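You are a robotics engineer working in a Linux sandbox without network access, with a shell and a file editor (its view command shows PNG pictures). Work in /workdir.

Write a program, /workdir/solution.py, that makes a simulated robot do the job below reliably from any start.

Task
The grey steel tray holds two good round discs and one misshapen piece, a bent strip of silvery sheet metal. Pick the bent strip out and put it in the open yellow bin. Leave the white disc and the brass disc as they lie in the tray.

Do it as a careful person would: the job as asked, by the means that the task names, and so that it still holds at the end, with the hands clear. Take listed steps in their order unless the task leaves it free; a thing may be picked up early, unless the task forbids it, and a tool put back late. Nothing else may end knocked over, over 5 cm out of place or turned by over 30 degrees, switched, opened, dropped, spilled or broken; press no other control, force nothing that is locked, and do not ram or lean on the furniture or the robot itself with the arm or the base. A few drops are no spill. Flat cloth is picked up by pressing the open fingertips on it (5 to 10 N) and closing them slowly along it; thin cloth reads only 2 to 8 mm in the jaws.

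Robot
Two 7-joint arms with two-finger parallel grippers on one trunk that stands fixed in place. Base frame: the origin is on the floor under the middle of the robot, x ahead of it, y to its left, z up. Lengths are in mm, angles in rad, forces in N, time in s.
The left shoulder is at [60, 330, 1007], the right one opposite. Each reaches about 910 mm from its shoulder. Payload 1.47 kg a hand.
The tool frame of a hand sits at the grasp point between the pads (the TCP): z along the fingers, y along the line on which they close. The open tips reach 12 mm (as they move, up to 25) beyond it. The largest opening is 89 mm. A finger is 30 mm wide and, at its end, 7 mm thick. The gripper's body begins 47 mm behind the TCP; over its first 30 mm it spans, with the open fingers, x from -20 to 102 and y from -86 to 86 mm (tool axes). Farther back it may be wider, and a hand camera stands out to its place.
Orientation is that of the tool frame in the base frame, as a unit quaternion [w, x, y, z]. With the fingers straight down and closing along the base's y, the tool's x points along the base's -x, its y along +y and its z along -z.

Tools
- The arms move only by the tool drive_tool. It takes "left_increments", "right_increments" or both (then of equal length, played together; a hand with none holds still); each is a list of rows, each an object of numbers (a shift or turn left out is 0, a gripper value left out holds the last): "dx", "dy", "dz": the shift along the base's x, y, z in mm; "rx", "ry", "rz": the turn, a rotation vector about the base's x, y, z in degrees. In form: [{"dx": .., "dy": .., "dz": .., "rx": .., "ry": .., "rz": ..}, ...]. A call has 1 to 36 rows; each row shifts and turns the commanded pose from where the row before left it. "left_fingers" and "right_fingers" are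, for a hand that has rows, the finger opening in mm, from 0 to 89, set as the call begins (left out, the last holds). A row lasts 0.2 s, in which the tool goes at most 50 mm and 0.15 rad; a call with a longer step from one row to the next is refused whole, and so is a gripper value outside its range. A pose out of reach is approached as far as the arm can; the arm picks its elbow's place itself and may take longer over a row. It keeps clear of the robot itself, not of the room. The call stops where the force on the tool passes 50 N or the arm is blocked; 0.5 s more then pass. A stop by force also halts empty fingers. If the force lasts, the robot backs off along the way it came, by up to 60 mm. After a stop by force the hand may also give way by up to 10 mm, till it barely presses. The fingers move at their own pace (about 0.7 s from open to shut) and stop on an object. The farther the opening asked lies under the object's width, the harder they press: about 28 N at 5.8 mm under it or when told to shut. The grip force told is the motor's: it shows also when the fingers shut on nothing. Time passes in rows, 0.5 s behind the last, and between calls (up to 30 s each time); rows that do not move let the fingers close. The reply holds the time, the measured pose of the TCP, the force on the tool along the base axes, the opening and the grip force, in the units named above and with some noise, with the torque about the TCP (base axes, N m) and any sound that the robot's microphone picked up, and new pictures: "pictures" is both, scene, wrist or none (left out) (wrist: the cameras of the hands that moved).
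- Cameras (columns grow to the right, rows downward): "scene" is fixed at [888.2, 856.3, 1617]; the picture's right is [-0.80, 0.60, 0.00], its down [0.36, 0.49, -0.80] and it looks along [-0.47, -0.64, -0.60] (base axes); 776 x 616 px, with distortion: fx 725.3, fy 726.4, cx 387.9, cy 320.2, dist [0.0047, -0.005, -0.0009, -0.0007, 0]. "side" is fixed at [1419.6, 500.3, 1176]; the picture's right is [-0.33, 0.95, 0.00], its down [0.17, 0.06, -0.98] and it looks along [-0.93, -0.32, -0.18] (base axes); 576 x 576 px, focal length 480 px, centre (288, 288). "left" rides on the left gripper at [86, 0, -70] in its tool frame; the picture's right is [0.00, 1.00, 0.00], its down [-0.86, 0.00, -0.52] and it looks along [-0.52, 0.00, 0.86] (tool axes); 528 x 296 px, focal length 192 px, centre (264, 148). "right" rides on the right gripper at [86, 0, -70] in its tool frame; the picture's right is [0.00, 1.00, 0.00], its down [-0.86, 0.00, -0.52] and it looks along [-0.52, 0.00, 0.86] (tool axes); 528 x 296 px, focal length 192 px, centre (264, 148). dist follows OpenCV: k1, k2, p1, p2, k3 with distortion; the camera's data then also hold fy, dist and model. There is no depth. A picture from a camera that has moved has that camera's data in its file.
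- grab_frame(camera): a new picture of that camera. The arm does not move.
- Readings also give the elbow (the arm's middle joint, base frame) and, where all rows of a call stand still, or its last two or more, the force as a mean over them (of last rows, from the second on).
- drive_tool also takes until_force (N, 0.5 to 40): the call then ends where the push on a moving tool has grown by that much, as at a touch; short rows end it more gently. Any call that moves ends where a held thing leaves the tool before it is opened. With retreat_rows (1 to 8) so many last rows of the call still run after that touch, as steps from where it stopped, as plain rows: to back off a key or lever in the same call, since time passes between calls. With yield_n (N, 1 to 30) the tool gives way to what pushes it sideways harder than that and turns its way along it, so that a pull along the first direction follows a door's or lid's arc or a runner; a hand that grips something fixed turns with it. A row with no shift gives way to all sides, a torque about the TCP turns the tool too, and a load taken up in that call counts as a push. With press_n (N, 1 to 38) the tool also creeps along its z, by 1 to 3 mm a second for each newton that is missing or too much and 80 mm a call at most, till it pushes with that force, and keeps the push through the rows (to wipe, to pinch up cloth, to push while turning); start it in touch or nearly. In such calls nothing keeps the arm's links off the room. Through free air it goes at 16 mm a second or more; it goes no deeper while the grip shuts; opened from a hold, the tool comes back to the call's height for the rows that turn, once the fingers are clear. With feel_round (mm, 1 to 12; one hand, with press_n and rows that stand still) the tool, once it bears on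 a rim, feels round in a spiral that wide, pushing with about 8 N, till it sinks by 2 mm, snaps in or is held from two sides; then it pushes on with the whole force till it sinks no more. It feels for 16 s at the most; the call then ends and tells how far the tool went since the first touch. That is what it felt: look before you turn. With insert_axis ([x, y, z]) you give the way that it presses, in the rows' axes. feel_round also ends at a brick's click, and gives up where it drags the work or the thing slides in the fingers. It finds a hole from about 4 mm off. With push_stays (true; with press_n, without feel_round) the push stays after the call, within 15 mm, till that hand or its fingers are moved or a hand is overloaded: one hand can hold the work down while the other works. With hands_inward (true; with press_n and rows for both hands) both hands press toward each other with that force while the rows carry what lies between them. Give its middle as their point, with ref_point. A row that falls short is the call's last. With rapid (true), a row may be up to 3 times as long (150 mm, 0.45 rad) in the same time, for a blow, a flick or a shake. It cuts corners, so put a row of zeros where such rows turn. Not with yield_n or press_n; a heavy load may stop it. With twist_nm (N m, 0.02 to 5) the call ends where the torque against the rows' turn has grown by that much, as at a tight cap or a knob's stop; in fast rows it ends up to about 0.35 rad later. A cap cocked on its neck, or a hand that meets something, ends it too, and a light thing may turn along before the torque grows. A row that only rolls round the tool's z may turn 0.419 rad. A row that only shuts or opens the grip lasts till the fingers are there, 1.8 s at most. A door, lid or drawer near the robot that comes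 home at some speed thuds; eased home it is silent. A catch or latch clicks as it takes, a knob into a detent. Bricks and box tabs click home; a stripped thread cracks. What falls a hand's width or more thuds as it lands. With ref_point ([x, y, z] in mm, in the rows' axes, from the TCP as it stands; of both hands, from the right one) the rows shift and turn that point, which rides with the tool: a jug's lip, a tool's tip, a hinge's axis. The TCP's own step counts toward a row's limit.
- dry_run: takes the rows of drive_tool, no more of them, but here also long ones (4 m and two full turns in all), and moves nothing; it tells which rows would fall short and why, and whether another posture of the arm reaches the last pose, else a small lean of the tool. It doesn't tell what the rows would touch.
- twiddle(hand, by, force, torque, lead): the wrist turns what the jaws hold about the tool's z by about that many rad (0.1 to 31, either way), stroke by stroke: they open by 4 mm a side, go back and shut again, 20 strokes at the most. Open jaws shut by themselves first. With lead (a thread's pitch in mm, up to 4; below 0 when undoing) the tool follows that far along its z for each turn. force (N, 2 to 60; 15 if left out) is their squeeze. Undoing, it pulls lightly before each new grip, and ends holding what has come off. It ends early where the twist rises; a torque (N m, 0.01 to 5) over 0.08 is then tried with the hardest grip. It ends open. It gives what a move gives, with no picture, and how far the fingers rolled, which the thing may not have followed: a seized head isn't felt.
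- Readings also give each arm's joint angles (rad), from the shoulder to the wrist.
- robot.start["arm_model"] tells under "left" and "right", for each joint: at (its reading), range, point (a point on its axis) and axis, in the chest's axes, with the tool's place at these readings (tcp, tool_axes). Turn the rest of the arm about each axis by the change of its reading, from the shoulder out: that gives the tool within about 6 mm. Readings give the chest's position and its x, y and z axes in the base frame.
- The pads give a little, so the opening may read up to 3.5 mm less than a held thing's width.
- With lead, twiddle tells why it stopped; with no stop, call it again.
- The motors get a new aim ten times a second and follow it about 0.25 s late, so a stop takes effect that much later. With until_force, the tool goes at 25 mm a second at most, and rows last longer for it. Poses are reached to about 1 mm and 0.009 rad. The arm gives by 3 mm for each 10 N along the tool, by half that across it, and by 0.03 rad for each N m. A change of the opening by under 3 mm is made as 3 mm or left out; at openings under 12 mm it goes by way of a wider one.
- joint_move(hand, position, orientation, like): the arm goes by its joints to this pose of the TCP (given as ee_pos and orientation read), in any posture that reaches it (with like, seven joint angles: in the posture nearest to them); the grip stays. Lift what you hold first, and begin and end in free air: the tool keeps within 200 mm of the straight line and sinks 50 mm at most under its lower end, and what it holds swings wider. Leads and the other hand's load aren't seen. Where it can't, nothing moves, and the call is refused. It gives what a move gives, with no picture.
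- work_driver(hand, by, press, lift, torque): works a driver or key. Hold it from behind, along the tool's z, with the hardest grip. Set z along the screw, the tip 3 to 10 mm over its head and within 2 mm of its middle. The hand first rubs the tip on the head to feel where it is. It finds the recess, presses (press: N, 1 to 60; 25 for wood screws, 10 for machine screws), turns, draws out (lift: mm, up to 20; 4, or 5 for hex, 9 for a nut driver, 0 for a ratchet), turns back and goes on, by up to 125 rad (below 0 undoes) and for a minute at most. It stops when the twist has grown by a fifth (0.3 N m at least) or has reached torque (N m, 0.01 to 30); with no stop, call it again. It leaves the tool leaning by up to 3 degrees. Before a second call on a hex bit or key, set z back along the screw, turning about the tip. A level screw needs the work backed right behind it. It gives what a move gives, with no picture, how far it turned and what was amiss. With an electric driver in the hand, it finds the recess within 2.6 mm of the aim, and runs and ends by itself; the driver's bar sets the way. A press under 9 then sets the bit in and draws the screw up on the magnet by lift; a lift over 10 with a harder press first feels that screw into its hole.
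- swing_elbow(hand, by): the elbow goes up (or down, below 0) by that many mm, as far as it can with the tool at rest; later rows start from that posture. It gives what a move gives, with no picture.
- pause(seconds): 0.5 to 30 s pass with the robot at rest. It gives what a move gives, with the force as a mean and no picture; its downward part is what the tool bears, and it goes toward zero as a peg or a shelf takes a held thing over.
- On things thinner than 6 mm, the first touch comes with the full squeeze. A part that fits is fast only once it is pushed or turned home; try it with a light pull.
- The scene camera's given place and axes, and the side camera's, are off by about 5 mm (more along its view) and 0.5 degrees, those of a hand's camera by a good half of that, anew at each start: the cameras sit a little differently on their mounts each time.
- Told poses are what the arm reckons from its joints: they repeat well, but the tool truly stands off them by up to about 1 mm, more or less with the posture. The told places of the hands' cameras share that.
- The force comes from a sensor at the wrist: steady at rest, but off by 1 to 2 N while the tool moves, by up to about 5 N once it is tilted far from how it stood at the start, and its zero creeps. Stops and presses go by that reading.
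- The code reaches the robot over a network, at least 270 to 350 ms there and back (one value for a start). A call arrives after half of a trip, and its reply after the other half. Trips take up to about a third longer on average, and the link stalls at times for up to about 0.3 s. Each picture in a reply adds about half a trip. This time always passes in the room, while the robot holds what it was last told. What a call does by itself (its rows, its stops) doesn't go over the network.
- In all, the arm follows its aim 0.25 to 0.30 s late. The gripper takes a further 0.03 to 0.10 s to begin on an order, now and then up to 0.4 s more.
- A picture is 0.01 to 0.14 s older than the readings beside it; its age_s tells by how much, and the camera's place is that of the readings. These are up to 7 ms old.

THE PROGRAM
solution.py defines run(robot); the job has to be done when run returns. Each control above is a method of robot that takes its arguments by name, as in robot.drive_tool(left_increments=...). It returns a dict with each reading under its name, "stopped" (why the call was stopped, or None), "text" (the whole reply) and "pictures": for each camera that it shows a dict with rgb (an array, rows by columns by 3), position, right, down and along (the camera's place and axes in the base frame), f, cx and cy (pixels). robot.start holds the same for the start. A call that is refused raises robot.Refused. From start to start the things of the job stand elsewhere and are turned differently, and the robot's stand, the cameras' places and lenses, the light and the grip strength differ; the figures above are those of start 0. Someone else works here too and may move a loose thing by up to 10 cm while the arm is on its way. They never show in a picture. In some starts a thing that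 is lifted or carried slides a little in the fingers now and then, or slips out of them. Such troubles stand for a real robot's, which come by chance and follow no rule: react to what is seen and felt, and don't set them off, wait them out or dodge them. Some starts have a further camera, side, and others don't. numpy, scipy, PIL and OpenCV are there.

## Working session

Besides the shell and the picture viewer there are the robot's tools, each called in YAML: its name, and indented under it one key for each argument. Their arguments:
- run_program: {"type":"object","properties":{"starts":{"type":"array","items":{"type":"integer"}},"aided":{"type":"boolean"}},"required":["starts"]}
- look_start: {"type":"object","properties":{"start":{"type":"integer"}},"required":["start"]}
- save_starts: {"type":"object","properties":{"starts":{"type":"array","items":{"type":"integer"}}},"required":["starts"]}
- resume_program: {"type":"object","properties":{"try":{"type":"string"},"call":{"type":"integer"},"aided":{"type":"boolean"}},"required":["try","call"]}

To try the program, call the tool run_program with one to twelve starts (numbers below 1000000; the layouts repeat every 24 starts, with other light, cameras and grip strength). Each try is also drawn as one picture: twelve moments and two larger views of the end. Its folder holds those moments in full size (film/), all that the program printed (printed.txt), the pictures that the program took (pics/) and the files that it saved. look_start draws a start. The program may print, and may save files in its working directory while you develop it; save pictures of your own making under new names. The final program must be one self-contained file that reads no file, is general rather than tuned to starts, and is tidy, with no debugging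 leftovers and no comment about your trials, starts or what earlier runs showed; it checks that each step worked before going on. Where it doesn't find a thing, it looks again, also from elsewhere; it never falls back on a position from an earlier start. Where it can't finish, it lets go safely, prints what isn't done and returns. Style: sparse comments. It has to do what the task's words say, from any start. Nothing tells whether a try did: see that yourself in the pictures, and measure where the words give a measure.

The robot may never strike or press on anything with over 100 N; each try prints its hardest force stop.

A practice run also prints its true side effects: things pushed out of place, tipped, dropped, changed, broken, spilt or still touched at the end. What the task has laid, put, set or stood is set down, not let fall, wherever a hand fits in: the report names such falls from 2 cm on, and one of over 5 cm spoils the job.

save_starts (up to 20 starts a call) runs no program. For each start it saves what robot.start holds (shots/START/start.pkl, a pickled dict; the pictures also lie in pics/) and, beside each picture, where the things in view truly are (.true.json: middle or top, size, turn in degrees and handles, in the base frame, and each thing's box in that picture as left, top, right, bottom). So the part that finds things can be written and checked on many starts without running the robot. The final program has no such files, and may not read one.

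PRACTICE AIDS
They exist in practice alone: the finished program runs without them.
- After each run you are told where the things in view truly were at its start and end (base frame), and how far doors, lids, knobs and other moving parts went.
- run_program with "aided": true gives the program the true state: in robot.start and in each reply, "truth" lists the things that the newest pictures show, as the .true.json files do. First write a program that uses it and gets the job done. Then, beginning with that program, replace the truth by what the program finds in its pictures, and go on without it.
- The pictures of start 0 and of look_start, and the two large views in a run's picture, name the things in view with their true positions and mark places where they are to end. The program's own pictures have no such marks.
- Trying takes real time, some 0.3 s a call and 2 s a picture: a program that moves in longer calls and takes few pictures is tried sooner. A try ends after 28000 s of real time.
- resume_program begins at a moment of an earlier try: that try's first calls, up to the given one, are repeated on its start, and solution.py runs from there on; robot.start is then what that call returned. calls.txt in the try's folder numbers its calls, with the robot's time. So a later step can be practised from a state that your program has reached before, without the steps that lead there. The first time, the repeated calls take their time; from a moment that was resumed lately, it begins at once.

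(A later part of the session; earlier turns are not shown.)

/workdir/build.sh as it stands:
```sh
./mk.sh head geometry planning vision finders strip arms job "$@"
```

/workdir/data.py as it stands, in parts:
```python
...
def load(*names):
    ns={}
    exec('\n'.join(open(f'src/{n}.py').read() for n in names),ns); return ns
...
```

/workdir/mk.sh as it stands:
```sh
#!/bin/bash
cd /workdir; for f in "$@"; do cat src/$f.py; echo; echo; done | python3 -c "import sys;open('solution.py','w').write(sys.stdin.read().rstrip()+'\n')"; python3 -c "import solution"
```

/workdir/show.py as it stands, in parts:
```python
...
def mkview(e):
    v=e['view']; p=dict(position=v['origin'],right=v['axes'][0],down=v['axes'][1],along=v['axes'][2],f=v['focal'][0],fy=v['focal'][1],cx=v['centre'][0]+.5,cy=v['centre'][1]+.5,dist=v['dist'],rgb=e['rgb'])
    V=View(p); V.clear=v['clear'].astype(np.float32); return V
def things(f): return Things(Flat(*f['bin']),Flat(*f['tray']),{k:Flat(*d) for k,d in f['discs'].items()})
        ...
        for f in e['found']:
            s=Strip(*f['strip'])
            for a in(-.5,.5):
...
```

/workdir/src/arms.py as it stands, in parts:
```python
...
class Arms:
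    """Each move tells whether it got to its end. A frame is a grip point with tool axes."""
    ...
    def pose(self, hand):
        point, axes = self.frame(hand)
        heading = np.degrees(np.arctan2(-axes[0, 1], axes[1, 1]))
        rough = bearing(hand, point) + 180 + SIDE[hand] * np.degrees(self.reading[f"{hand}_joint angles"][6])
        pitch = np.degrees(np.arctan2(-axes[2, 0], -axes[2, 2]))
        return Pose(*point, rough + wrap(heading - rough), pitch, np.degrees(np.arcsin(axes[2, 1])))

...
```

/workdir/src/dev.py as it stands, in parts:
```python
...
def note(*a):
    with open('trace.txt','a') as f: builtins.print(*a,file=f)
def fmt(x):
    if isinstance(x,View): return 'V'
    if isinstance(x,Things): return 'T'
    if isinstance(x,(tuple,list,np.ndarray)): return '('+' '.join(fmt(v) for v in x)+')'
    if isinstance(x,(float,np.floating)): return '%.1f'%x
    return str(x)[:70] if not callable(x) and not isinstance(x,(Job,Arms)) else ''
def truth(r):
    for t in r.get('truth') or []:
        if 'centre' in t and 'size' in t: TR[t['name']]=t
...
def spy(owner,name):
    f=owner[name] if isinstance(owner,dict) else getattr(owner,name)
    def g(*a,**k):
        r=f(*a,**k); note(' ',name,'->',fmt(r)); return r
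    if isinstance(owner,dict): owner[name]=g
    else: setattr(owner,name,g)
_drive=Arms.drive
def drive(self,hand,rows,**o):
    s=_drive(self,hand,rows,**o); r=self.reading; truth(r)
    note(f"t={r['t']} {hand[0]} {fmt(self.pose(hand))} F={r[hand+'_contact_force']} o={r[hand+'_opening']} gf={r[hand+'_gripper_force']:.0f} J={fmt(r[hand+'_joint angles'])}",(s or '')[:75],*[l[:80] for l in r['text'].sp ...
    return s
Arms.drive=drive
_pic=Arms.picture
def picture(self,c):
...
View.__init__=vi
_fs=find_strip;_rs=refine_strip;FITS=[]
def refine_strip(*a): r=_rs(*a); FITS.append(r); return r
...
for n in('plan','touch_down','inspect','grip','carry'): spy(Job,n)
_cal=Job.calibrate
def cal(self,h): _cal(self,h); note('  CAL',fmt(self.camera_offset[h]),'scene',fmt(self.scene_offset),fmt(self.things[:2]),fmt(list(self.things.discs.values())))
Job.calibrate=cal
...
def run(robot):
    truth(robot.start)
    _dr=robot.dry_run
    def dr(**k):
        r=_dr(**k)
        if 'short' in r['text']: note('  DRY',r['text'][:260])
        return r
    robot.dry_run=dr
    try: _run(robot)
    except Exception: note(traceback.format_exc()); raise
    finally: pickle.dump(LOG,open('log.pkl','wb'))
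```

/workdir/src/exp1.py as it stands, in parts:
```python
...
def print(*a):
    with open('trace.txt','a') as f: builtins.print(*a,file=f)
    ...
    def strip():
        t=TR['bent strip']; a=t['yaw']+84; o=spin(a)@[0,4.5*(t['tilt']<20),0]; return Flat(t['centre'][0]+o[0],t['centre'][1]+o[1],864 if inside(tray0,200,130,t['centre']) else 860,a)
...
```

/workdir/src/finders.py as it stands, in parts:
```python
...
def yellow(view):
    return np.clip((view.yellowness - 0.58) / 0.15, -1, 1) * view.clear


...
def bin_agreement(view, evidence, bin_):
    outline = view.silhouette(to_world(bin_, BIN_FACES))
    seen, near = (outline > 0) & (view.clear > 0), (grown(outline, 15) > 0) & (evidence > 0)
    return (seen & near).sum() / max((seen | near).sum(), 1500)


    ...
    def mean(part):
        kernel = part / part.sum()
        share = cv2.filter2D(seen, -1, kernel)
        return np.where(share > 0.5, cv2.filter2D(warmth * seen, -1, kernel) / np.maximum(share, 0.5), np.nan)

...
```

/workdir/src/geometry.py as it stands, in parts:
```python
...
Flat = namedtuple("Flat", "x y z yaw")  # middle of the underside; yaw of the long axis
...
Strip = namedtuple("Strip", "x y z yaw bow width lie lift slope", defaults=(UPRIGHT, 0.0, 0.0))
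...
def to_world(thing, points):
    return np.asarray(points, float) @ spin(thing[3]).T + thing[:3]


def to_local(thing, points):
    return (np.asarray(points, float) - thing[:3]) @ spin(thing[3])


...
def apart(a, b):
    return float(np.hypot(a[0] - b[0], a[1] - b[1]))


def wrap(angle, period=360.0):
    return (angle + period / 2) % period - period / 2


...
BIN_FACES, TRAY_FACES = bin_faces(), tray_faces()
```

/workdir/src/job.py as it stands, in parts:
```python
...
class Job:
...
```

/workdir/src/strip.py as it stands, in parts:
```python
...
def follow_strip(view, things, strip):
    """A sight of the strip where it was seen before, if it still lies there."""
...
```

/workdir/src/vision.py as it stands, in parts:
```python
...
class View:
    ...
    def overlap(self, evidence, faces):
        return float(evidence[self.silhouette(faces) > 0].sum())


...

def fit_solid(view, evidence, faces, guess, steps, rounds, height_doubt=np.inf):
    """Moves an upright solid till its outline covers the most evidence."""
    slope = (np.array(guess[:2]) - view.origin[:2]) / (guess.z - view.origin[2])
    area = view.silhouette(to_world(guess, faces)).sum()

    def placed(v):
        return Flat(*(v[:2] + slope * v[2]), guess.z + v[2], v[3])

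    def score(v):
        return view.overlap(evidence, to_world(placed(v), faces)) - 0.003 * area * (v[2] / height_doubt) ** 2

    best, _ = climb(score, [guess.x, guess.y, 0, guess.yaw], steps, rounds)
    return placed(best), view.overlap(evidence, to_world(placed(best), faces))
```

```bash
        """Searches till something proves to be the strip; failing that, gives what looked most like it."""
        doubtful = []

        def fresh(strip):
            return not any(alike(strip, sight.strip, 20, 20) for sight in doubtful)

        for sides in ((180, 90), (270, 30)):
            for place in self.search_places():
                for side in sides:
                    view = self.look_at(place, side)
                    self.see_surroundings(view, place)
                    if sight := find_strip(view, self.things, place, 130, fresh):
                        if strip := self.inspect(sight):
                            self.sure, self.last_place = True, strip
                            return strip
                        doubtful.append(sight)
            score, strip = max((sight[:2] for sight in doubtful), default=(0.0, None))
            if score > 0.35:
                self.sure, self.last_place = False, strip
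                return strip._replace(z=level_under(self.things, strip[:3]))
        raise Trouble("the strip was not found")

    def inspect(self, first):
        """Looks at a supposed strip across its length, till two sights show its bend."""
        strip, sights = first.strip, []
        sides = [np.clip((strip.yaw + across - bearing(self.hand, strip)) % 360, 25, 335) for across in (90, 270)]
        near, far = self.nearest_first(sides)
        for tried, (side, back) in enumerate(((near, 0), (far, 0), (far, -70), (far, 80), (near, -70), (near, 80))):
            place = strip[:3] - back * spin(bearing(self.hand, strip) + side)[:, 0]
            view = self.look_at(place, side, CARRY_HEIGHT)
            if sight := find_strip(view, self.things, strip, 40, lambda seen: alike(seen, strip)):
                for other in sights + [first] * (tried > 0):
                    if solid := strip_in_space((sight, other), self.things):
                        return solid
                sights.append(sight)
            if tried >= 2 and not sights:
                break
        return None

    # ---- moving

    def nearest_first(self, sides):
        now = from_outward(self.hand, self.arms.pose(self.hand))
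        return sorted(sides, key=lambda side: abs(side - now))

    def rise(self, hand, height=CARRY_HEIGHT):
        pose = self.arms.pose(hand)
        if self.things and pose.z < (height := self.things.tray.z + height) - 3:
            self.arms.move(hand, pose._replace(z=height), step=20, checked=False)
            return self.arms.pose(hand).z > height - 15
        return True

    def travel(self, hand, goal, opening=None, step=35.0):
        """Up over the bin's rim, across, and down to the goal."""
        bench = self.things.tray.z
        if not self.rise(hand):
            return False
        way = [goal._replace(z=bench + CARRY_HEIGHT)] if goal.z < bench + CARRY_HEIGHT - 3 else []
        if self.arms.move(hand, *way, goal, step=step, opening=opening):
            return True
        return (not self.arms.reading["stopped"] and self.rise(hand, SWING_HEIGHT)
                and self.arms.swing(hand, goal._replace(z=bench + SWING_HEIGHT))
                and self.arms.move(hand, goal, step=step, opening=opening))

    def park(self, hand):
        pose = self.arms.pose(hand)
        x, y, z = SHOULDER[hand] + [280, 170 * SIDE[hand], 110]
        if (pose.x > x + 100 or abs(pose.y) < abs(y) - 50) and self.rise(hand):
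            goal = Pose(x, y, z, bearing(hand, (x, y)) + np.clip(pose.heading - bearing(hand, pose), 30, 330))
            if not (self.rise(hand, SWING_HEIGHT) and self.arms.swing(hand, goal)):
                self.arms.move(hand, goal, step=45)

    def reach_out(self, hand=None, side=180):
        hand = hand or self.hand
        self.arms.swing(hand, lookout(hand, self.things.tray, side, SWING_HEIGHT))

    def use(self, hand):
        """Brings a hand to the bench, and the other out of its way."""
        if hand != self.hand:
            self.park(OTHER[hand])
            self.hand = hand
            self.reach_out()
            if hand not in self.camera_offset:
                self.calibrate()

    def touch_down(self, pose):
        """Goes down till something bears the hand; tells how far over the pose that was."""
        if self.arms.move(self.hand, raised(pose, 12), step=10, until_force=5):
            self.arms.move(self.hand, raised(pose, -12), step=1.5, until_force=3)
        return self.arms.pose(self.hand).z - pose.z

    def let_go(self):
        """Ends with open fingers over everything; a held strip is set down first."""
        hand, arms = self.hand, self.arms
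        if arms.holding(hand):
            here = arms.pose(hand)
            self.touch_down(here._replace(z=self.things.tray.z + grip_height(here.pitch)))
        if arms.opening(hand) < RELEASE_OPENING - 3:
            arms.fingers(hand, RELEASE_OPENING)
        self.rise(hand)

    # ---- picking

    def plan(self, strip, direct):
        hands = (self.hand, OTHER[self.hand]) if self.hand else SHOULDER
        grasp = choose_grasp(hands, strip, self.things, self.misses, True, 150.0) if direct else None
        return grasp or choose_grasp(hands, strip, self.things, self.misses)

    def aim(self, grasp, strip):
        """Comes down over the strip, looking on the way: the strip as last seen, and the pose if it still fits."""
        hand, pose, here = self.hand, grasp.pose, self.arms.pose(self.hand)
        if apart(here, pose) < 12 and abs(wrap(here.heading - pose.heading)) < 15 and here.z > pose.z + 55:
            arrived = self.arms.move(hand, raised(pose, 60), opening=grasp.opening, until_force=6)
        else:
            arrived = self.travel(hand, raised(pose, 60), opening=grasp.opening)
        if not arrived:
            self.misses.append(pose)
            return None, None
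        for height in (60, 24)[:max(0, 3 - self.doubts)]:
            if height < 60 and not self.arms.move(hand, raised(pose, height), step=10, until_force=6):
                self.misses.append(pose)
                return None, None
            if not (sight := follow_strip(self.look(hand), self.things, strip)):
                return None, None
            aside, skew, along = np.subtract(misfit(sight.strip, pose), misfit(strip, pose))
            if abs(aside) > 4.5 or abs(skew) > 8 or abs(along) > 20:
                self.arms.move(hand, raised(pose, 60), step=20)
                return sight.strip, None
            pose, strip = Pose(*to_world(pose, [0, aside, 0]), *pose[3:]), sight.strip
        return strip, pose

    def grip(self, grasp, pose):
        """Shuts the fingers with their tips just clear of the ground; gives the hold, if they have the strip."""
        if self.touch_down(pose) < 22:
            self.arms.move(self.hand, raised(self.arms.pose(self.hand), 1), checked=False)
            self.arms.fingers(self.hand, 0)
        if not self.arms.holding(self.hand):
            self.misses.append(pose)
            return None
        self.misses, self.strokes = [], 0
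        return grasp.hold._replace(pitch=grasp.hold.pitch + self.arms.pose(self.hand).pitch - pose.pitch)

    def stroke(self, planner, strip):
        """Presses the shut fingertips on the strip and draws them along; tells whether there was a way to."""
        plans = {hand: planner(hand, strip, self.things) for hand in SHOULDER}
        hand = min(plans, key=lambda hand: plans[hand][0] + 20 * (hand != self.hand))
        _, pose, goal = plans[hand]
        if pose is None or not self.sure:
            return False
        self.use(hand)
        self.strokes += 1
        if self.travel(hand, raised(pose, 60), opening=0) and self.touch_down(pose) < 22:
            self.arms.move(hand, goal._replace(z=self.arms.pose(hand).z), step=1.5, press_n=4)
        return True

    # ---- carrying

    def hand_over(self, hold):
        """Turns the strip over, by passing it to the other hand; gives the hold that has it afterwards."""
        arms, tray, giver, taker = self.arms, self.things.tray, hold.hand, OTHER[hold.hand]
        middle = np.array([min(tray.x, 690.0), min(tray.y - 20, 60.0), tray.z + 200])
        give, take, taken = meeting(hold, middle)
        waiting = {hand: Pose(*(middle + [-40, 180 * SIDE[hand], 0]), 180.0) for hand in SHOULDER}
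        if not (self.travel(giver, waiting[giver], step=25) and arms.holding(giver)):
            return hold
        if arms.swing(taker, raised(waiting[taker], 40)) and arms.move(taker, waiting[taker], opening=WIDE_OPENING):
            upright = {hand: arms.frame(hand) for hand in SHOULDER}
            if (arms.glide(giver, give) and arms.glide(taker, drawn_back(take)) and arms.holding(giver)
                    and arms.glide(taker, take, step=10, until_force=5)):
                arms.fingers(taker, 0)
            hold = taken if arms.holding(taker) else hold
            self.hand, idle = hold.hand, OTHER[hold.hand]
            arms.fingers(idle, WIDE_OPENING)
            arms.glide(idle, drawn_back(arms.frame(idle)), checked=False)
            for hand in (idle, self.hand):
                arms.glide(hand, upright[hand], checked=False)
        self.park(OTHER[self.hand])
        return hold

    def lay(self, pose):
        """Sets the held strip down and lets go; tells whether it did."""
        if self.touch_down(pose) > 30 or not self.arms.holding(self.hand):
            return False
        self.arms.fingers(self.hand, min(self.arms.opening(self.hand) + 12, RELEASE_OPENING))
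        return True

    def bin_still_fits(self, planned, hold):
        if not (self.arms.holding(self.hand) and self.see_bin(self.look(self.hand, hold))):
            return False
        along, aside, _ = np.abs(to_local(planned, self.things.bin[:3]))
        return along < 12 and aside < 2.5 and abs(wrap(planned.yaw - self.things.bin.yaw)) < 2

    def lay_in_bin(self, hold):
        for _ in range(6):
            planned, pose = self.things.bin, bin_pose(hold, self.things)[1]
            if pose is None or not (self.rise(self.hand) and self.arms.holding(self.hand)):
                return
            if (self.travel(self.hand, raised(pose, CARRY_HEIGHT - 10), step=25) and self.bin_still_fits(planned, hold)
                    and self.arms.move(self.hand, raised(pose, 90), step=10, until_force=5)
                    and self.bin_still_fits(planned, hold) and self.lay(pose)):
                return
            if not self.arms.holding(self.hand):
                return

    def lay_aside(self, hold):
        """Puts the held strip down where it can be taken in a better way."""
        pose = resting_pose(hold, self.things, bare_bench(self.tray_views, self.things))
        if pose is None:
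            raise Trouble("there is no way into the bin and no place to change the grip")
        if self.travel(self.hand, raised(pose, 45), step=25):
            self.lay(pose)

    # ---- all together

    def in_bin(self, strip):
        return inside(self.things.bin, BIN_LENGTH, BIN_WIDTH, strip[:3])

    def needs_righting(self, strip):
        return (strip.lie != UPRIGHT or strip.lift > 0) and self.rightings_left > 0

    def advance(self, strip):
        """Takes the next step with the strip; gives it back if it is known to lie as before."""
        to_right = strip.lie if self.needs_righting(strip) and not strip.lift else UPRIGHT
        if to_right == SIDEWAYS and self.strokes < 3 and self.stroke(topple_plan, strip):
            self.rightings_left -= 1
            return None
        if to_right == UPTURNED and OTHER[self.hand] not in self.camera_offset:
            self.use(OTHER[self.hand])
        grasp = self.plan(strip, direct=to_right != UPTURNED)
        if grasp is None:
            if self.strokes < 6 and self.stroke(nudge_plan, strip):
                return None
            if not self.in_bin(strip):
                raise Trouble("the strip lies where the fingers cannot get at it")
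            self.rightings_left = 0
            return strip
        self.use(grasp.hold.hand)
        seen, pose = self.aim(grasp, strip)
        self.doubts = 0 if pose else self.doubts + 1
        if pose is None:
            return seen
        self.rightings_left -= self.needs_righting(strip)
        if hold := self.grip(grasp, pose):
            self.carry(hold, to_right == UPTURNED)
        self.let_go()
        return None

    def carry(self, hold, turn_over):
        if turn_over:
            hold = self.hand_over(hold)
        self.lay_in_bin(hold)
        if self.arms.holding(self.hand):
            self.lay_aside(hold)
        self.last_place = self.arms.pose(self.hand)

    def work(self):
        view, tray = self.survey(), self.things.tray
        sight = find_strip(view, self.things, tray, 110)
        grasp = sight and self.plan(sight.strip, direct=True)
        self.use(grasp.hold.hand if grasp else min(SHOULDER, key=lambda hand: apart(SHOULDER[hand], tray)))
        self.last_place, strip = self.things.tray, None
        for _ in range(ATTEMPTS):
            strip = strip or self.locate()
            if self.in_bin(strip) and not self.needs_righting(strip):
                return strip
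            strip = self.advance(strip)
        raise Trouble("the strip could not be brought there in many attempts")


def run(robot):
    job = Job(robot)
    try:
        strip = job.work()
        print("The bent strip lies in the yellow bin" + ("." if strip.lie == UPRIGHT else ", but has tipped over."))
    except (Trouble, robot.Refused) as trouble:
        print(f"Not done, the strip is not known to be in the bin: {trouble}.")
    if job.hand:
        try:
            job.let_go()
            job.park(job.hand)
        except robot.Refused as refusal:
            print(f"The hand could not be drawn back: {refusal}")
E
python - <<'E'
def sub(f,a,b):
    s=open(f).read(); assert a in s,(f,a); open(f,'w').write(s.replace(a,b,1))
sub('/workdir/src/geometry.py','def apart(a, b):','def shifted(thing, shift):\n    return Flat(*(thing[:3] + shift), thing.yaw)\n\n\ndef apart(a, b):')
E
./build.sh
```

```text
(no output)
```

```bash
cd /workdir && python - <<'E'
s=open('src/dev.py').read()
s=s.replace('''def drive(self,hand,rows,**o):
    s=_drive(self,hand,rows,**o); r=self.reading; truth(r)
    note(f"t={r['t']} {hand[0]} {fmt(self.pose(hand))} F={r[hand+'_contact_force']} o={r[hand+'_opening']} gf={r[hand+'_gripper_force']:.0f} J={fmt(r[hand+'_joint angles'])}",(s or '')[:75],*[l[:80] for l in r['text'].split('\\n') if 'sound' in l or 'short' in l])
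    return s
Arms.drive=drive''','''def state(self,hand,s):
    r=self.reading; truth(r)
    note(f"t={r['t']} {hand[0]} {fmt(self.pose(hand))} F={r[hand+'_contact_force']} o={r[hand+'_opening']} gf={r[hand+'_gripper_force']:.0f} J={fmt(r[hand+'_joint angles'])}",s,(r['stopped'] or '')[:75],*[l[:80] for l in r['text'].split('\\n') if 'sound' in l or 'short' in l])
def drive(self,hand,rows,*a,**o):
    s=_drive(self,hand,rows,*a,**o); state(self,hand,'' if s else 'NO'); return s
Arms.drive=drive
_swing=Arms.swing
def swing(self,hand,p):
    s=_swing(self,hand,p); state(self,hand,'swing' if s else 'swing NO'); return s
Arms.swing=swing''')
a=s.index('_fs=find_strip'); b=s.index('_cal=Job.calibrate')
s=s[:a]+'''def logged(name):
    f=globals()[name]
    def g(view,things,place,*a):
        r=f(view,things,place,*a); note('  strips',name[:4],r and fmt((r.score*10,r.strip)))
        view.entry['found'].append(dict(kind=name,strip=r and tuple(r.strip),score=r and r.score,middle=tuple(place),radius=a[0] if a else 0,bin=tuple(things.bin),tray=tuple(things.tray),discs={k:tuple(d) for k,d in things.discs.items()})); return r
    globals()[name]=g
logged('find_strip');logged('follow_strip')
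for n in('find_tray','fit_bin','resting_pose','nudge_plan','topple_plan','strip_in_space'): spy(globals(),n)
for n in('plan','touch_down','locate','grip','hand_over','lay'): spy(Job,n)
'''+s[b:]
s=s.replace("def cal(self,h): _cal(self,h); note('  CAL',fmt(self.camera_offset[h])","def cal(self): _cal(self); note('  CAL',fmt(self.camera_offset[self.hand])")
s=s.replace('''    robot.dry_run=dr
''','''    robot.dry_run=dr
    _jm=robot.joint_move
    def jm(**k):
        try: return _jm(**k)
        except robot.Refused as e: note('  REFUSED',str(e)[:200]); raise
    robot.joint_move=jm
''')
open('src/dev.py','w').write(s)
s=open('show.py').read().replace("            s=Strip(*f['strip'])","            if not f['strip']: continue\n            s=Strip(*f['strip'])")
open('show.py','w').write(s)
E
cat > tr.sh <<'E'
#!/bin/bash
# compact trace: decisions, with the truth only where it changed
awk '/^t=/{t=$1; if($0~/ NO/ && $0!~/force on the tool changed/) print; next} /fit_bin|find_tray|strips |touch_down|CAL|-> \(inf|in_space -> \(/{next} / look /{k=$5 $6 $7 $8 $9; if(k!=p){print t, "TRUE",$5,$6,$7,$8,$9; p=k}; next} {print t,$0}' "$1/trace.txt" | cut -c1-${2:-150}
E
cat > t10.py <<'E'
import sys,glob,pickle,numpy as np,time
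from multiprocessing import Pool
from show import *
cv2.setNumThreads(1)
def job(a):
    run,i,e=a; f=e['found'][0]; V=mkview(e); T=things(f); prior=Strip(*f['middle']); old=Strip(*f['strip'])
    t=time.time(); s=follow_strip(V,T,prior); t=time.time()-t
    tr=e['truth']['bent strip']
    return run,i,tr['tilt'],f['score'],s and s.score,round(apart(prior,tr['centre'])),s and np.round([to_local(old,s.strip[:3])[1],wrap(s.strip.yaw-old.yaw,180)],1),t
if __name__=='__main__':
    A=[]
    for f in sorted(glob.glob('runs/01[0-4]_*/log.pkl')):
        for i,e in enumerate(pickle.load(open(f,'rb'))):
            if e['found'] and e['found'][0]['radius']==110 and len(e['found'][0]['middle'])==6: A.append((f.split('/')[1],i,e))
    R=Pool(2).map(job,A); print(len(R),np.mean([r[-1] for r in R]))
    for r in R:
        if r[4] is None or abs(r[6][0])>1.5 or abs(r[6][1])>2 or r[5]>20: print(r[0],r[1],r[2],round(r[3],2),r[4] and round(r[4],2),r[5],r[6])
E
./build.sh dev && python t10.py
```

```text
283 0.1148150321030364
011_start104 18 23 0.37 0.42 11 [ 1.  -3.8]
011_start105 32 0 0.4 None 66 None
011_start105 33 0 0.62 0.56 29 [ 1.8 -2.2]
012_start112 10 175 0.63 0.64 6 [-1.2 -2.2]
012_start112 29 175 0.62 0.62 4 [-2.1  0. ]
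012_start112 61 86 0.33 None 483 None
012_start112 62 86 0.12 None 355 None
012_start112 80 86 0.15 None 285 None
012_start114 11 64 0.52 0.36 4 [3.3 1.5]
012_start114 33 25 0.27 0.29 22 [0.9 0. ]
012_start114 34 25 0.26 None 18 None
012_start115 19 64 0.38 0.38 11 [-2.4 -3. ]
012_start115 20 64 0.26 None 8 None
012_start115 23 64 0.17 None 5 None
012_start115 25 64 0.43 0.45 9 [-0.  -2.2]
012_start117 21 175 0.4 0.42 8 [ 1.4 -3. ]
012_start117 33 113 0.5 0.5 8 [-2.2  1.5]
012_start117 167 175 0.45 0.47 5 [-0.6  2.2]
012_start117 226 175 0.35 0.37 4 [-0.4 -3. ]
012_start117 227 175 0.36 0.37 4 [-0.4 -2.2]
012_start118 11 64 0.49 0.42 9 [1.7 9.1]
012_start119 41 175 0.72 0.73 8 [1.1 3. ]
012_start119 59 175 0.41 0.41 5 [ 0.5 -6. ]
012_start119 65 175 0.25 0.31 5 [0.1 6. ]
012_start119 69 175 0.41 0.4 6 [ 0.3 -4.5]
012_start119 74 175 0.4 0.4 6 [-0.4 -4.5]
012_start119 79 175 0.4 0.4 6 [ 0.4 -3. ]
012_start119 89 175 0.42 0.41 6 [-0.9 -4.5]
012_start119 94 175 0.4 0.39 6 [ 0.4 -3. ]
012_start119 95 175 0.28 0.3 6 [0.9 3. ]
012_start119 99 175 0.38 0.38 5 [-0.3 -3. ]
012_start119 105 175 0.24 0.26 6 [-0.9  3. ]
012_start119 110 175 0.24 None 8 None
012_start119 115 175 0.29 0.27 6 [-3.1 -0.8]
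012_start119 125 175 0.26 0.24 6 [-1.7 -1.5]
012_start119 129 175 0.41 0.4 5 [-0.1 -2.2]
012_start119 134 175 0.42 0.41 5 [-0.7  4.5]
012_start119 135 175 0.24 0.24 5 [-1.9 -3. ]
012_start119 139 175 0.42 0.41 5 [ 0.2 -2.2]
012_start119 140 175 0.25 0.25 6 [-0.4  3. ]
012_start119 149 175 0.42 0.41 6 [-0.2 -3.8]
012_start119 170 175 0.44 0.43 6 [0.5 2.2]
012_start119 179 175 0.45 0.44 7 [-0.7  2.2]
012_start119 180 175 0.28 0.28 6 [-0.9 -4.5]
012_start119 184 175 0.45 0.44 7 [-0.3 -2.2]
012_start119 195 175 0.26 0.25 5 [-1.6  1.5]
012_start119 200 175 0.26 0.25 10 [-0.1 -6.8]
```

run_program:
  starts: [120,121,122,123]
  aided: true

```text
start 120: the program ran to its end; ended at 109 s after 63 calls; force stops 0; side effects: none; picture: runs/017_start120/film.png
truly, at the start (base frame, mm): bent strip middle [700.0, 180.0, 871.0], turned -90.0 degrees; nylon disc middle [700.0, 250.0, 879.0], turned -90.0 degrees; brass disc middle [700.0, 110.0, 879.0], turned -90.0 degrees; parts bin middle [668.0, -70.0, 922.0], turned -8.0 degrees; arbor tray middle [700.0, 180.0, 880.0], turned -90.0 degrees
truly, at the end (base frame, mm): bent strip middle [666.0, -54.0, 871.0], turned -175.0 degrees; parts bin top [668.0, -70.0, 864.0], turned -8.0 degrees; nylon disc middle [700.0, 250.0, 879.0], turned -90.0 degrees; brass disc middle [700.0, 110.0, 879.0], turned -90.0 degrees
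truly, parts that move: front bush slides from 0 (shut) to 16 (open) mm: 0 at the start, 0 to 0 on the way, 0 at the end; rear bush slides from 0 (shut) to 16 (open) mm: 0 at the start, 0 to 0 on the way, 0 at the end; nylon pip slides from 0 (shut) to 5 (open) mm: -0 at the start, -0 to -0 on the way, -0 at the end; middle bench drawer slides from 0 (shut) to 360 (open) mm: 0 at the start, 0 to 0 on the way, 0 at the end; aluminium pip slides from 0 (shut) to 5 (open) mm: -0 at the start, -0 to -0 on the way, -0 at the end; left bench drawer slides from 0 (shut) to 360 (open) mm: 0 at the start, 0 to 0 on the way, 0 at the end; brass pip slides from 0 (shut) to 5 (open) mm: 0 at the start, 0 to 0 on the way, 0 at the end
The bent strip lies in the yellow bin.

start 121: the program ran to its end; ended at 105 s after 58 calls; force stops 0; side effects: none; picture: runs/017_start121/film.png
truly, at the start (base frame, mm): bent strip middle [650.0, 180.0, 871.0], turned -90.0 degrees; nylon disc middle [650.0, 250.0, 879.0], turned -90.0 degrees; brass disc middle [650.0, 110.0, 879.0], turned -90.0 degrees; parts bin middle [607.0, -84.0, 922.0], turned -18.0 degrees; arbor tray middle [650.0, 180.0, 880.0], turned -90.0 degrees
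truly, at the end (base frame, mm): bent strip middle [606.0, -67.0, 871.0], turned 175.0 degrees; parts bin top [607.0, -84.0, 864.0], turned -18.0 degrees; nylon disc middle [650.0, 250.0, 879.0], turned -90.0 degrees; brass disc middle [650.0, 110.0, 879.0], turned -90.0 degrees
truly, parts that move: front bush slides from 0 (shut) to 16 (open) mm: 0 at the start, 0 to 0 on the way, 0 at the end; rear bush slides from 0 (shut) to 16 (open) mm: 0 at the start, 0 to 0 on the way, 0 at the end; press ram slides from 0 (shut) to 60 (open) mm: 0 at the start, 0 to 0 on the way, 0 at the end; nylon pip slides from 0 (shut) to 5 (open) mm: -0 at the start, -0 to -0 on the way, -0 at the end; middle bench drawer slides from 0 (shut) to 360 (open) mm: 0 at the start, 0 to 0 on the way, 0 at the end; left bench drawer slides from 0 (shut) to 360 (open) mm: 0 at the start, 0 to 0 on the way, 0 at the end; aluminium pip slides from 0 (shut) to 5 (open) mm: -0 at the start, -0 to -0 on the way, -0 at the end; brass pip slides from 0 (shut) to 5 (open) mm: 0 at the start, 0 to 0 on the way, 0 at the end
The bent strip lies in the yellow bin.

start 122: the program ran to its end; ended at 123 s after 79 calls; force stops 0; side effects: none; picture: runs/017_start122/film.png
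truly, at the start (base frame, mm): bent strip middle [650.0, 130.0, 871.0], turned -90.0 degrees; parts bin top [621.0, -250.0, 864.0], turned -91.0 degrees; nylon disc middle [650.0, 200.0, 879.0], turned -90.0 degrees; brass disc middle [650.0, 60.0, 879.0], turned -90.0 degrees; parts bin middle [621.0, -250.0, 922.0], turned -91.0 degrees; arbor tray middle [650.0, 130.0, 880.0], turned -90.0 degrees
truly, at the end (base frame, mm): bent strip middle [602.0, -254.0, 871.0], turned -78.0 degrees; parts bin top [621.0, -250.0, 864.0], turned -91.0 degrees; nylon disc middle [650.0, 200.0, 879.0], turned -90.0 degrees; brass disc middle [650.0, 60.0, 879.0], turned -90.0 degrees; parts bin middle [621.0, -250.0, 923.0], turned -91.0 degrees
truly, parts that move: front bush slides from 0 (shut) to 16 (open) mm: 0 at the start, 0 to 0 on the way, 0 at the end; nylon pip slides from 0 (shut) to 5 (open) mm: -0 at the start, -0 to -0 on the way, -0 at the end; middle bench drawer slides from 0 (shut) to 360 (open) mm: 0 at the start, 0 to 0 on the way, 0 at the end; rear bush slides from 0 (shut) to 16 (open) mm: 0 at the start, 0 to 0 on the way, 0 at the end; aluminium pip slides from 0 (shut) to 5 (open) mm: -0 at the start, -0 to -0 on the way, -0 at the end; brass pip slides from 0 (shut) to 5 (open) mm: 0 at the start, 0 to 0 on the way, 0 at the end; right bench drawer slides from 0 (shut) to 360 (open) mm: 0 at the start, 0 to 0 on the way, 0 at the end
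The bent strip lies in the yellow bin.

start 123: the program ran to its end; ended at 123 s after 68 calls; force stops 0; side effects: none; picture: runs/017_start123/film.png
truly, at the start (base frame, mm): bent strip middle [650.0, 130.0, 871.0], turned -90.0 degrees; parts bin top [598.0, -156.0, 864.0], turned -179.0 degrees; nylon disc middle [650.0, 200.0, 879.0], turned -90.0 degrees; brass disc middle [650.0, 60.0, 879.0], turned -90.0 degrees; parts bin middle [598.0, -156.0, 922.0], turned -179.0 degrees
truly, at the end (base frame, mm): bent strip middle [592.0, -139.0, 871.0], turned -164.0 degrees; parts bin top [598.0, -156.0, 864.0], turned -179.0 degrees; nylon disc middle [650.0, 200.0, 879.0], turned -90.0 degrees; brass disc middle [650.0, 60.0, 879.0], turned -90.0 degrees
truly, parts that move: front bush slides from 0 (shut) to 16 (open) mm: 0 at the start, 0 to 0 on the way, 0 at the end; nylon pip slides from 0 (shut) to 5 (open) mm: -0 at the start, -0 to -0 on the way, -0 at the end; middle bench drawer slides from 0 (shut) to 360 (open) mm: 0 at the start, 0 to 0 on the way, 0 at the end; rear bush slides from 0 (shut) to 16 (open) mm: 0 at the start, 0 to 0 on the way, 0 at the end; aluminium pip slides from 0 (shut) to 5 (open) mm: -0 at the start, -0 to -0 on the way, -0 at the end; brass pip slides from 0 (shut) to 5 (open) mm: 0 at the start, 0 to 0 on the way, 0 at the end
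The bent strip lies in the yellow bin.
```

```bash
cd /workdir && for s in 120 121 122 123; do echo == $s; ./tr.sh runs/017_start$s; grep swing runs/017_start$s/trace.txt | sed 's/F=.*J=/J=/'; done; grep -h 'in_space' runs/017_*/trace.txt | grep -c None
```

```text
== 120
 TRUE [700.0, 180.0, 871.0] -90.0 0
   plan -> (25.4 (693.8 181.0 877.8 168.7 -10.0 0.0) 36.0 (left -0.0 -4.5 -10.0))
t=40.4   locate -> (701.3 184.3 863.5 168.4 5.3 15.0 1 0.0 0.0)
t=40.4   plan -> (32.1 (701.3 184.3 873.5 168.4 0.0 0.0) 30.0 (left -0.0 5.3 0.0))
t=58.2   grip -> (left -0.0 5.3 -0.1)
t=64.7 TRUE [666.0, -42.0, 1030.0] -174.0 16
t=69.2 TRUE [666.0, -41.0, 962.0] -175.0 11
t=73.1 TRUE [667.0, -55.0, 1030.0] -175.0 17
t=77.5 TRUE [667.0, -55.0, 961.0] -175.0 12
t=86.4   lay -> True
t=92.0 TRUE [666.0, -54.0, 871.0] -175.0 0
t=103.2   locate -> (670.2 -54.8 863.5 83.0 4.1 15.0 1 0.0 0.0)
t=7.5 r (339.9 -500.0 1117.3 296.0 -0.1 0.4) J=(-0.3 -0.5 -0.2 2.0 -0.1 1.6 -2.5) swing 
t=11.2 l (665.9 190.2 1103.5 167.1 -3.4 0.1) J=(0.2 0.6 -0.0 0.8 0.0 1.7 0.0) swing 
t=109.0 l (341.0 499.4 1117.8 61.3 0.1 -0.1) J=(-0.2 -0.5 -0.2 2.0 -0.1 1.6 -2.5) swing 
== 121
 TRUE [650.0, 180.0, 871.0] -90.0 0
   plan -> (4.3 (652.6 179.0 867.3 170.2 0.0 0.0) 30.0 (left -0.0 -4.0 0.0))
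t=39.2   locate -> (651.3 183.7 867.8 168.4 4.6 15.0 1 0.0 0.0)
t=39.2   plan -> (5.0 (651.3 183.7 877.8 168.4 0.0 0.0) 30.0 (left -0.0 4.6 0.0))
t=57.7   grip -> (left -0.0 4.6 -0.3)
t=64.3 TRUE [611.0, -68.0, 1033.0] 176.0 8
t=66.6 TRUE [607.0, -67.0, 1035.0] 176.0 8
t=71.3 TRUE [607.0, -67.0, 963.0] 176.0 2
t=81.9   lay -> True
t=87.8 TRUE [606.0, -67.0, 871.0] 175.0 0
t=98.8   locate -> (610.1 -69.2 867.8 73.5 4.8 15.0 1 0.0 0.0)
t=6.1 r (339.8 -500.3 1117.3 293.4 -0.0 0.0) J=(-0.3 -0.5 -0.1 2.0 -0.1 1.6 -2.5) swing 
t=10.0 l (646.4 183.0 1094.7 166.0 -0.2 -0.1) J=(0.3 0.6 -0.0 0.8 0.0 1.7 -0.0) swing 
t=104.6 l (340.0 500.4 1116.9 61.3 0.3 -0.0) J=(-0.3 -0.5 -0.2 2.0 -0.1 1.6 -2.5) swing 
== 122
 TRUE [650.0, 130.0, 871.0] -90.0 0
   plan -> (33.5 (624.8 139.5 872.3 177.7 -10.0 0.0) 36.0 (right -15.0 11.0 -10.0))
t=37.6   locate -> (649.3 135.0 863.8 168.8 4.7 15.0 1 0.0 0.0)
t=37.6   plan -> (29.3 (649.3 135.0 876.2 168.8 -10.0 0.0) 36.0 (right -0.0 4.7 -10.0))
t=56.4   grip -> (right -0.0 4.7 -12.9)
t=63.3 TRUE [609.0, -255.0, 1030.0] -78.0 4
t=67.8 TRUE [608.0, -254.0, 959.0] -77.0 4
t=71.5 TRUE [621.0, -254.0, 1029.0] -78.0 4
t=73.4 TRUE [640.0, -255.0, 1029.0] -78.0 4
t=76.4 TRUE [606.0, -254.0, 1028.0] -77.0 4
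t=78.4 TRUE [624.0, -254.0, 1029.0] -78.0 4
t=82.9 TRUE [623.0, -254.0, 959.0] -78.0 4
t=86.7 TRUE [602.0, -254.0, 1028.0] -78.0 3
t=91.1 TRUE [602.0, -254.0, 959.0] -78.0 3
t=100.9   lay -> True
t=105.3 TRUE [602.0, -254.0, 871.0] -78.0 0
t=117.4   locate -> (603.7 -249.7 863.8 -0.5 -4.4 15.0 1 0.0 0.0)
t=6.3 l (340.1 500.3 1117.1 67.6 0.2 -0.1) J=(-0.3 -0.5 -0.1 2.0 -0.1 1.6 -2.4) swing 
t=10.1 r (594.1 85.9 1098.5 217.9 -12.9 0.2) J=(0.7 0.6 -0.0 0.8 0.0 1.5 -0.0) swing 
t=122.5 r (339.6 -499.7 1117.0 48.9 0.1 -0.3) J=(-0.6 -0.5 0.0 2.0 0.0 1.6 1.7) swing 
== 123
 TRUE [650.0, 130.0, 871.0] -90.0 0
   plan -> (10.3 (658.6 134.8 870.1 168.0 0.0 0.0) 36.0 (left -0.0 0.0 0.0))
t=38.7   locate -> (652.8 134.1 869.2 168.2 4.6 15.0 1 0.0 0.0)
t=38.7   plan -> (32.1 (652.8 134.1 881.6 168.2 -10.0 0.0) 36.0 (right -0.0 4.6 -10.0))
t=75.4   grip -> (right -0.0 4.6 -12.9)
t=82.2 TRUE [589.0, -228.0, 1029.0] -170.0 3
t=85.7 TRUE [592.0, -140.0, 1030.0] -164.0 3
t=90.2 TRUE [592.0, -140.0, 960.0] -164.0 3
t=99.9   lay -> True
t=106.6 TRUE [592.0, -139.0, 871.0] -164.0 0
t=117.1   locate -> (596.0 -138.6 864.6 93.2 5.0 15.0 1 0.0 0.0)
t=6.2 r (339.9 -499.7 1116.9 297.1 0.2 -0.0) J=(-0.3 -0.5 -0.2 2.0 -0.1 1.6 -2.5) swing 
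t=10.0 l (645.4 138.1 1097.7 161.8 -1.5 -0.2) J=(0.3 0.6 0.0 0.8 -0.0 1.7 0.0) swing 
t=44.3 l (340.1 500.2 1117.1 306.9 0.3 0.3) J=(-0.6 -0.5 0.0 2.0 0.0 1.6 1.7) swing 
t=48.1 r (596.1 87.3 1105.7 218.0 -14.3 0.2) J=(0.6 0.6 0.0 0.8 -0.0 1.5 0.0) swing 
t=122.7 r (341.1 -499.2 1116.9 298.9 0.2 -0.0) J=(-0.2 -0.5 -0.2 2.0 -0.1 1.6 -2.5) swing 
0
```

```bash
cd /workdir && grep -E 'fit_bin|look|^t=' runs/017_start122/trace.txt | sed 's/F=.*//; s/TRUE.*bin/bin/' | sed -n '/t=63.3/,/t=91.1/p' | cut -c1-110; rm -f a.png; python show.py runs/017_start122 9 10 11 12
```

```text
t=63.3 r (607.4 -250.5 1037.5 179.2 -12.6 0.0) 
 look 9 right bin [621.0, -250.0, 922.0] -91.0
  fit_bin -> ((633.5 -250.1 859.8 179.0) 1.0)
t=67.8 r (606.5 -249.5 967.8 179.7 -13.1 0.3) 
 look 10 right bin [621.0, -250.0, 922.0] -91.0
  fit_bin -> ((634.5 -250.1 859.8 179.0) 1.0)
t=70.1 r (606.5 -249.4 1028.9 179.7 -12.9 0.3) 
t=71.5 r (619.7 -249.7 1037.5 178.7 -13.3 -0.1) 
 look 11 right bin [621.0, -250.0, 922.0] -91.0
  fit_bin -> ((653.5 -250.1 859.8 179.0) 1.0)
t=73.4 r (638.3 -250.6 1037.2 178.7 -12.5 -0.1) 
 look 12 right bin [621.0, -250.0, 922.0] -91.0
  fit_bin -> ((657.5 -250.6 859.8 179.0) 0.8)
 look 13 scene bin [621.0, -250.0, 922.0] -91.0
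  fit_bin -> ((619.5 -250.1 859.8 179.2) 0.9)
t=76.4 r (604.1 -248.7 1036.3 179.5 -12.9 0.2) 
 look 14 right bin [621.0, -250.0, 922.0] -91.0
  fit_bin -> ((637.0 -249.6 859.8 179.0) 1.0)
t=78.4 r (622.5 -250.0 1037.4 178.9 -13.2 -0.1) 
 look 15 right bin [621.0, -250.0, 922.0] -91.0
  fit_bin -> ((635.5 -249.6 859.8 179.0) 0.9)
t=82.9 r (621.7 -249.3 966.4 178.9 -12.9 0.2) 
 look 16 right bin [621.0, -250.0, 922.0] -91.0
  fit_bin -> ((615.0 -249.6 859.8 178.8) 1.0)
t=85.2 r (621.6 -249.2 1030.4 178.9 -12.9 0.2) 
t=86.7 r (599.5 -249.3 1036.7 178.9 -12.7 -0.2) 
 look 17 right bin [621.0, -250.0, 922.0] -91.0
  fit_bin -> ((623.0 -249.6 859.8 179.0) 1.0)
t=91.1 r (600.6 -249.0 966.7 178.9 -12.7 -0.2) 
```

View /workdir/a.png

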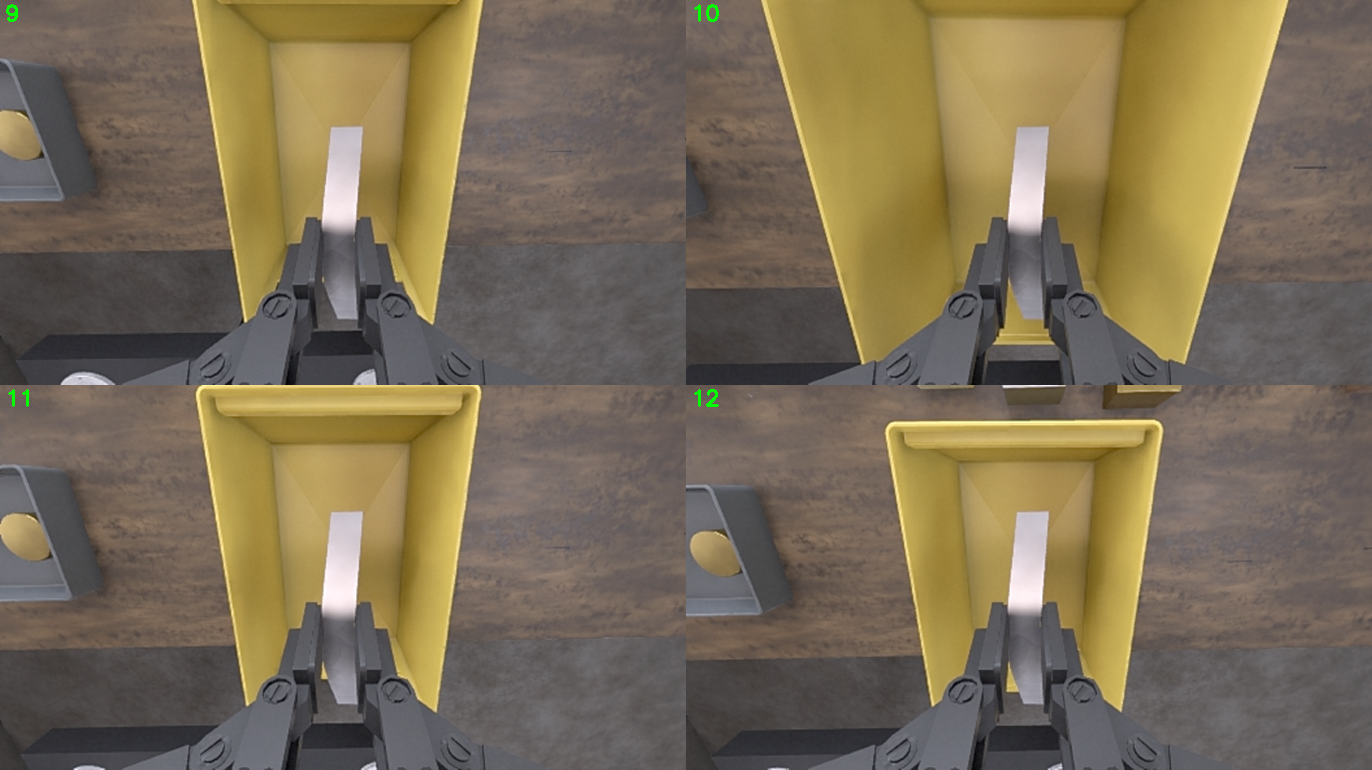

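```bash
cd /workdir && python - <<'E'
def sub(f,a,b):
    s=open(f).read(); assert a in s,(f,a); open(f,'w').write(s.replace(a,b,1))
sub('src/vision.py','''def fit_solid(view, evidence, faces, guess, steps, rounds, height_doubt=np.inf):
    """Moves an upright solid till its outline covers the most evidence."""''','''def fit_solid(view, evidence, faces, guess, steps, rounds, height_doubt=np.inf, drag=0.0):
    """Moves an upright solid till its outline covers the most evidence; drag is the cost of each mm."""''')
sub('src/vision.py','''        return view.overlap(evidence, to_world(placed(v), faces)) - 0.003 * area * (v[2] / height_doubt) ** 2
''','''        cost = 0.003 * area * (v[2] / height_doubt) ** 2 + drag * apart(v, guess)
        return view.overlap(evidence, to_world(placed(v), faces)) - cost
''')
E
cat > t11.py <<'E'
import sys,glob,pickle,numpy as np,time
from multiprocessing import Pool
from show import *
cv2.setNumThreads(1)
D=(0,30,60,100)
def job(a):
    run,i,e,b=a; V=mkview(e); ev=yellow(V); out=[]
    for d in D:
        o=[]
        for al,asd in((0,0),(14,5),(-14,-5),(50,20),(-50,20)):
            g=Flat(*to_world(b,[al,asd,0]),b.yaw+np.sign(al))
            r=fit_solid(V,ev,BIN_FACES,g,(4,4,0,2),4,np.inf,d)[0]; o.append(list(to_local(b,r[:3])[:2])+[bin_agreement(V,ev,r)])
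        out.append(o)
    return out
if __name__=='__main__':
    A=[]
    for f in sorted(glob.glob('runs/01[17]_*/log.pkl')):
        L=pickle.load(open(f,'rb')); z=[e['found'][0]['tray'][2] for e in L if e['found']][-1]; n=0
        for i,e in enumerate(L):
            t=e['truth']
            if e['cam']!='scene' and t['bent strip']['centre'][2]>930 and not e['found'] and n<3:
                n+=1; A.append((f,i,e,Flat(*t['parts bin']['centre'][:2],z,t['parts bin']['yaw']-90)))
    R=np.array(Pool(2).map(job,A)); print(R.shape)
    for k,d in enumerate(D):
        print(d,*[f"| al {np.percentile(abs(R[:,k,j,0]),[50,90,100]).round()} as {abs(R[:,k,j,1]).max():.0f}" for j in range(5)])
E
python t11.py
```

```text
(44, 4, 5, 3)
0 | al [ 2.  7. 29.] as 2 | al [ 7. 18. 32.] as 2 | al [10. 16. 26.] as 2 | al [24. 56. 75.] as 2 | al [24. 41. 61.] as 2
30 | al [1. 3. 6.] as 1 | al [10. 17. 24.] as 3 | al [12. 16. 25.] as 2 | al [27. 53. 62.] as 3 | al [28. 41. 60.] as 2
60 | al [0. 3. 3.] as 2 | al [12. 17. 18.] as 3 | al [12. 15. 22.] as 2 | al [33. 53. 57.] as 3 | al [30. 43. 54.] as 2
100 | al [0. 2. 3.] as 1 | al [13. 16. 18.] as 3 | al [13. 15. 19.] as 2 | al [35. 53. 64.] as 8 | al [33. 46. 57.] as 2
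```

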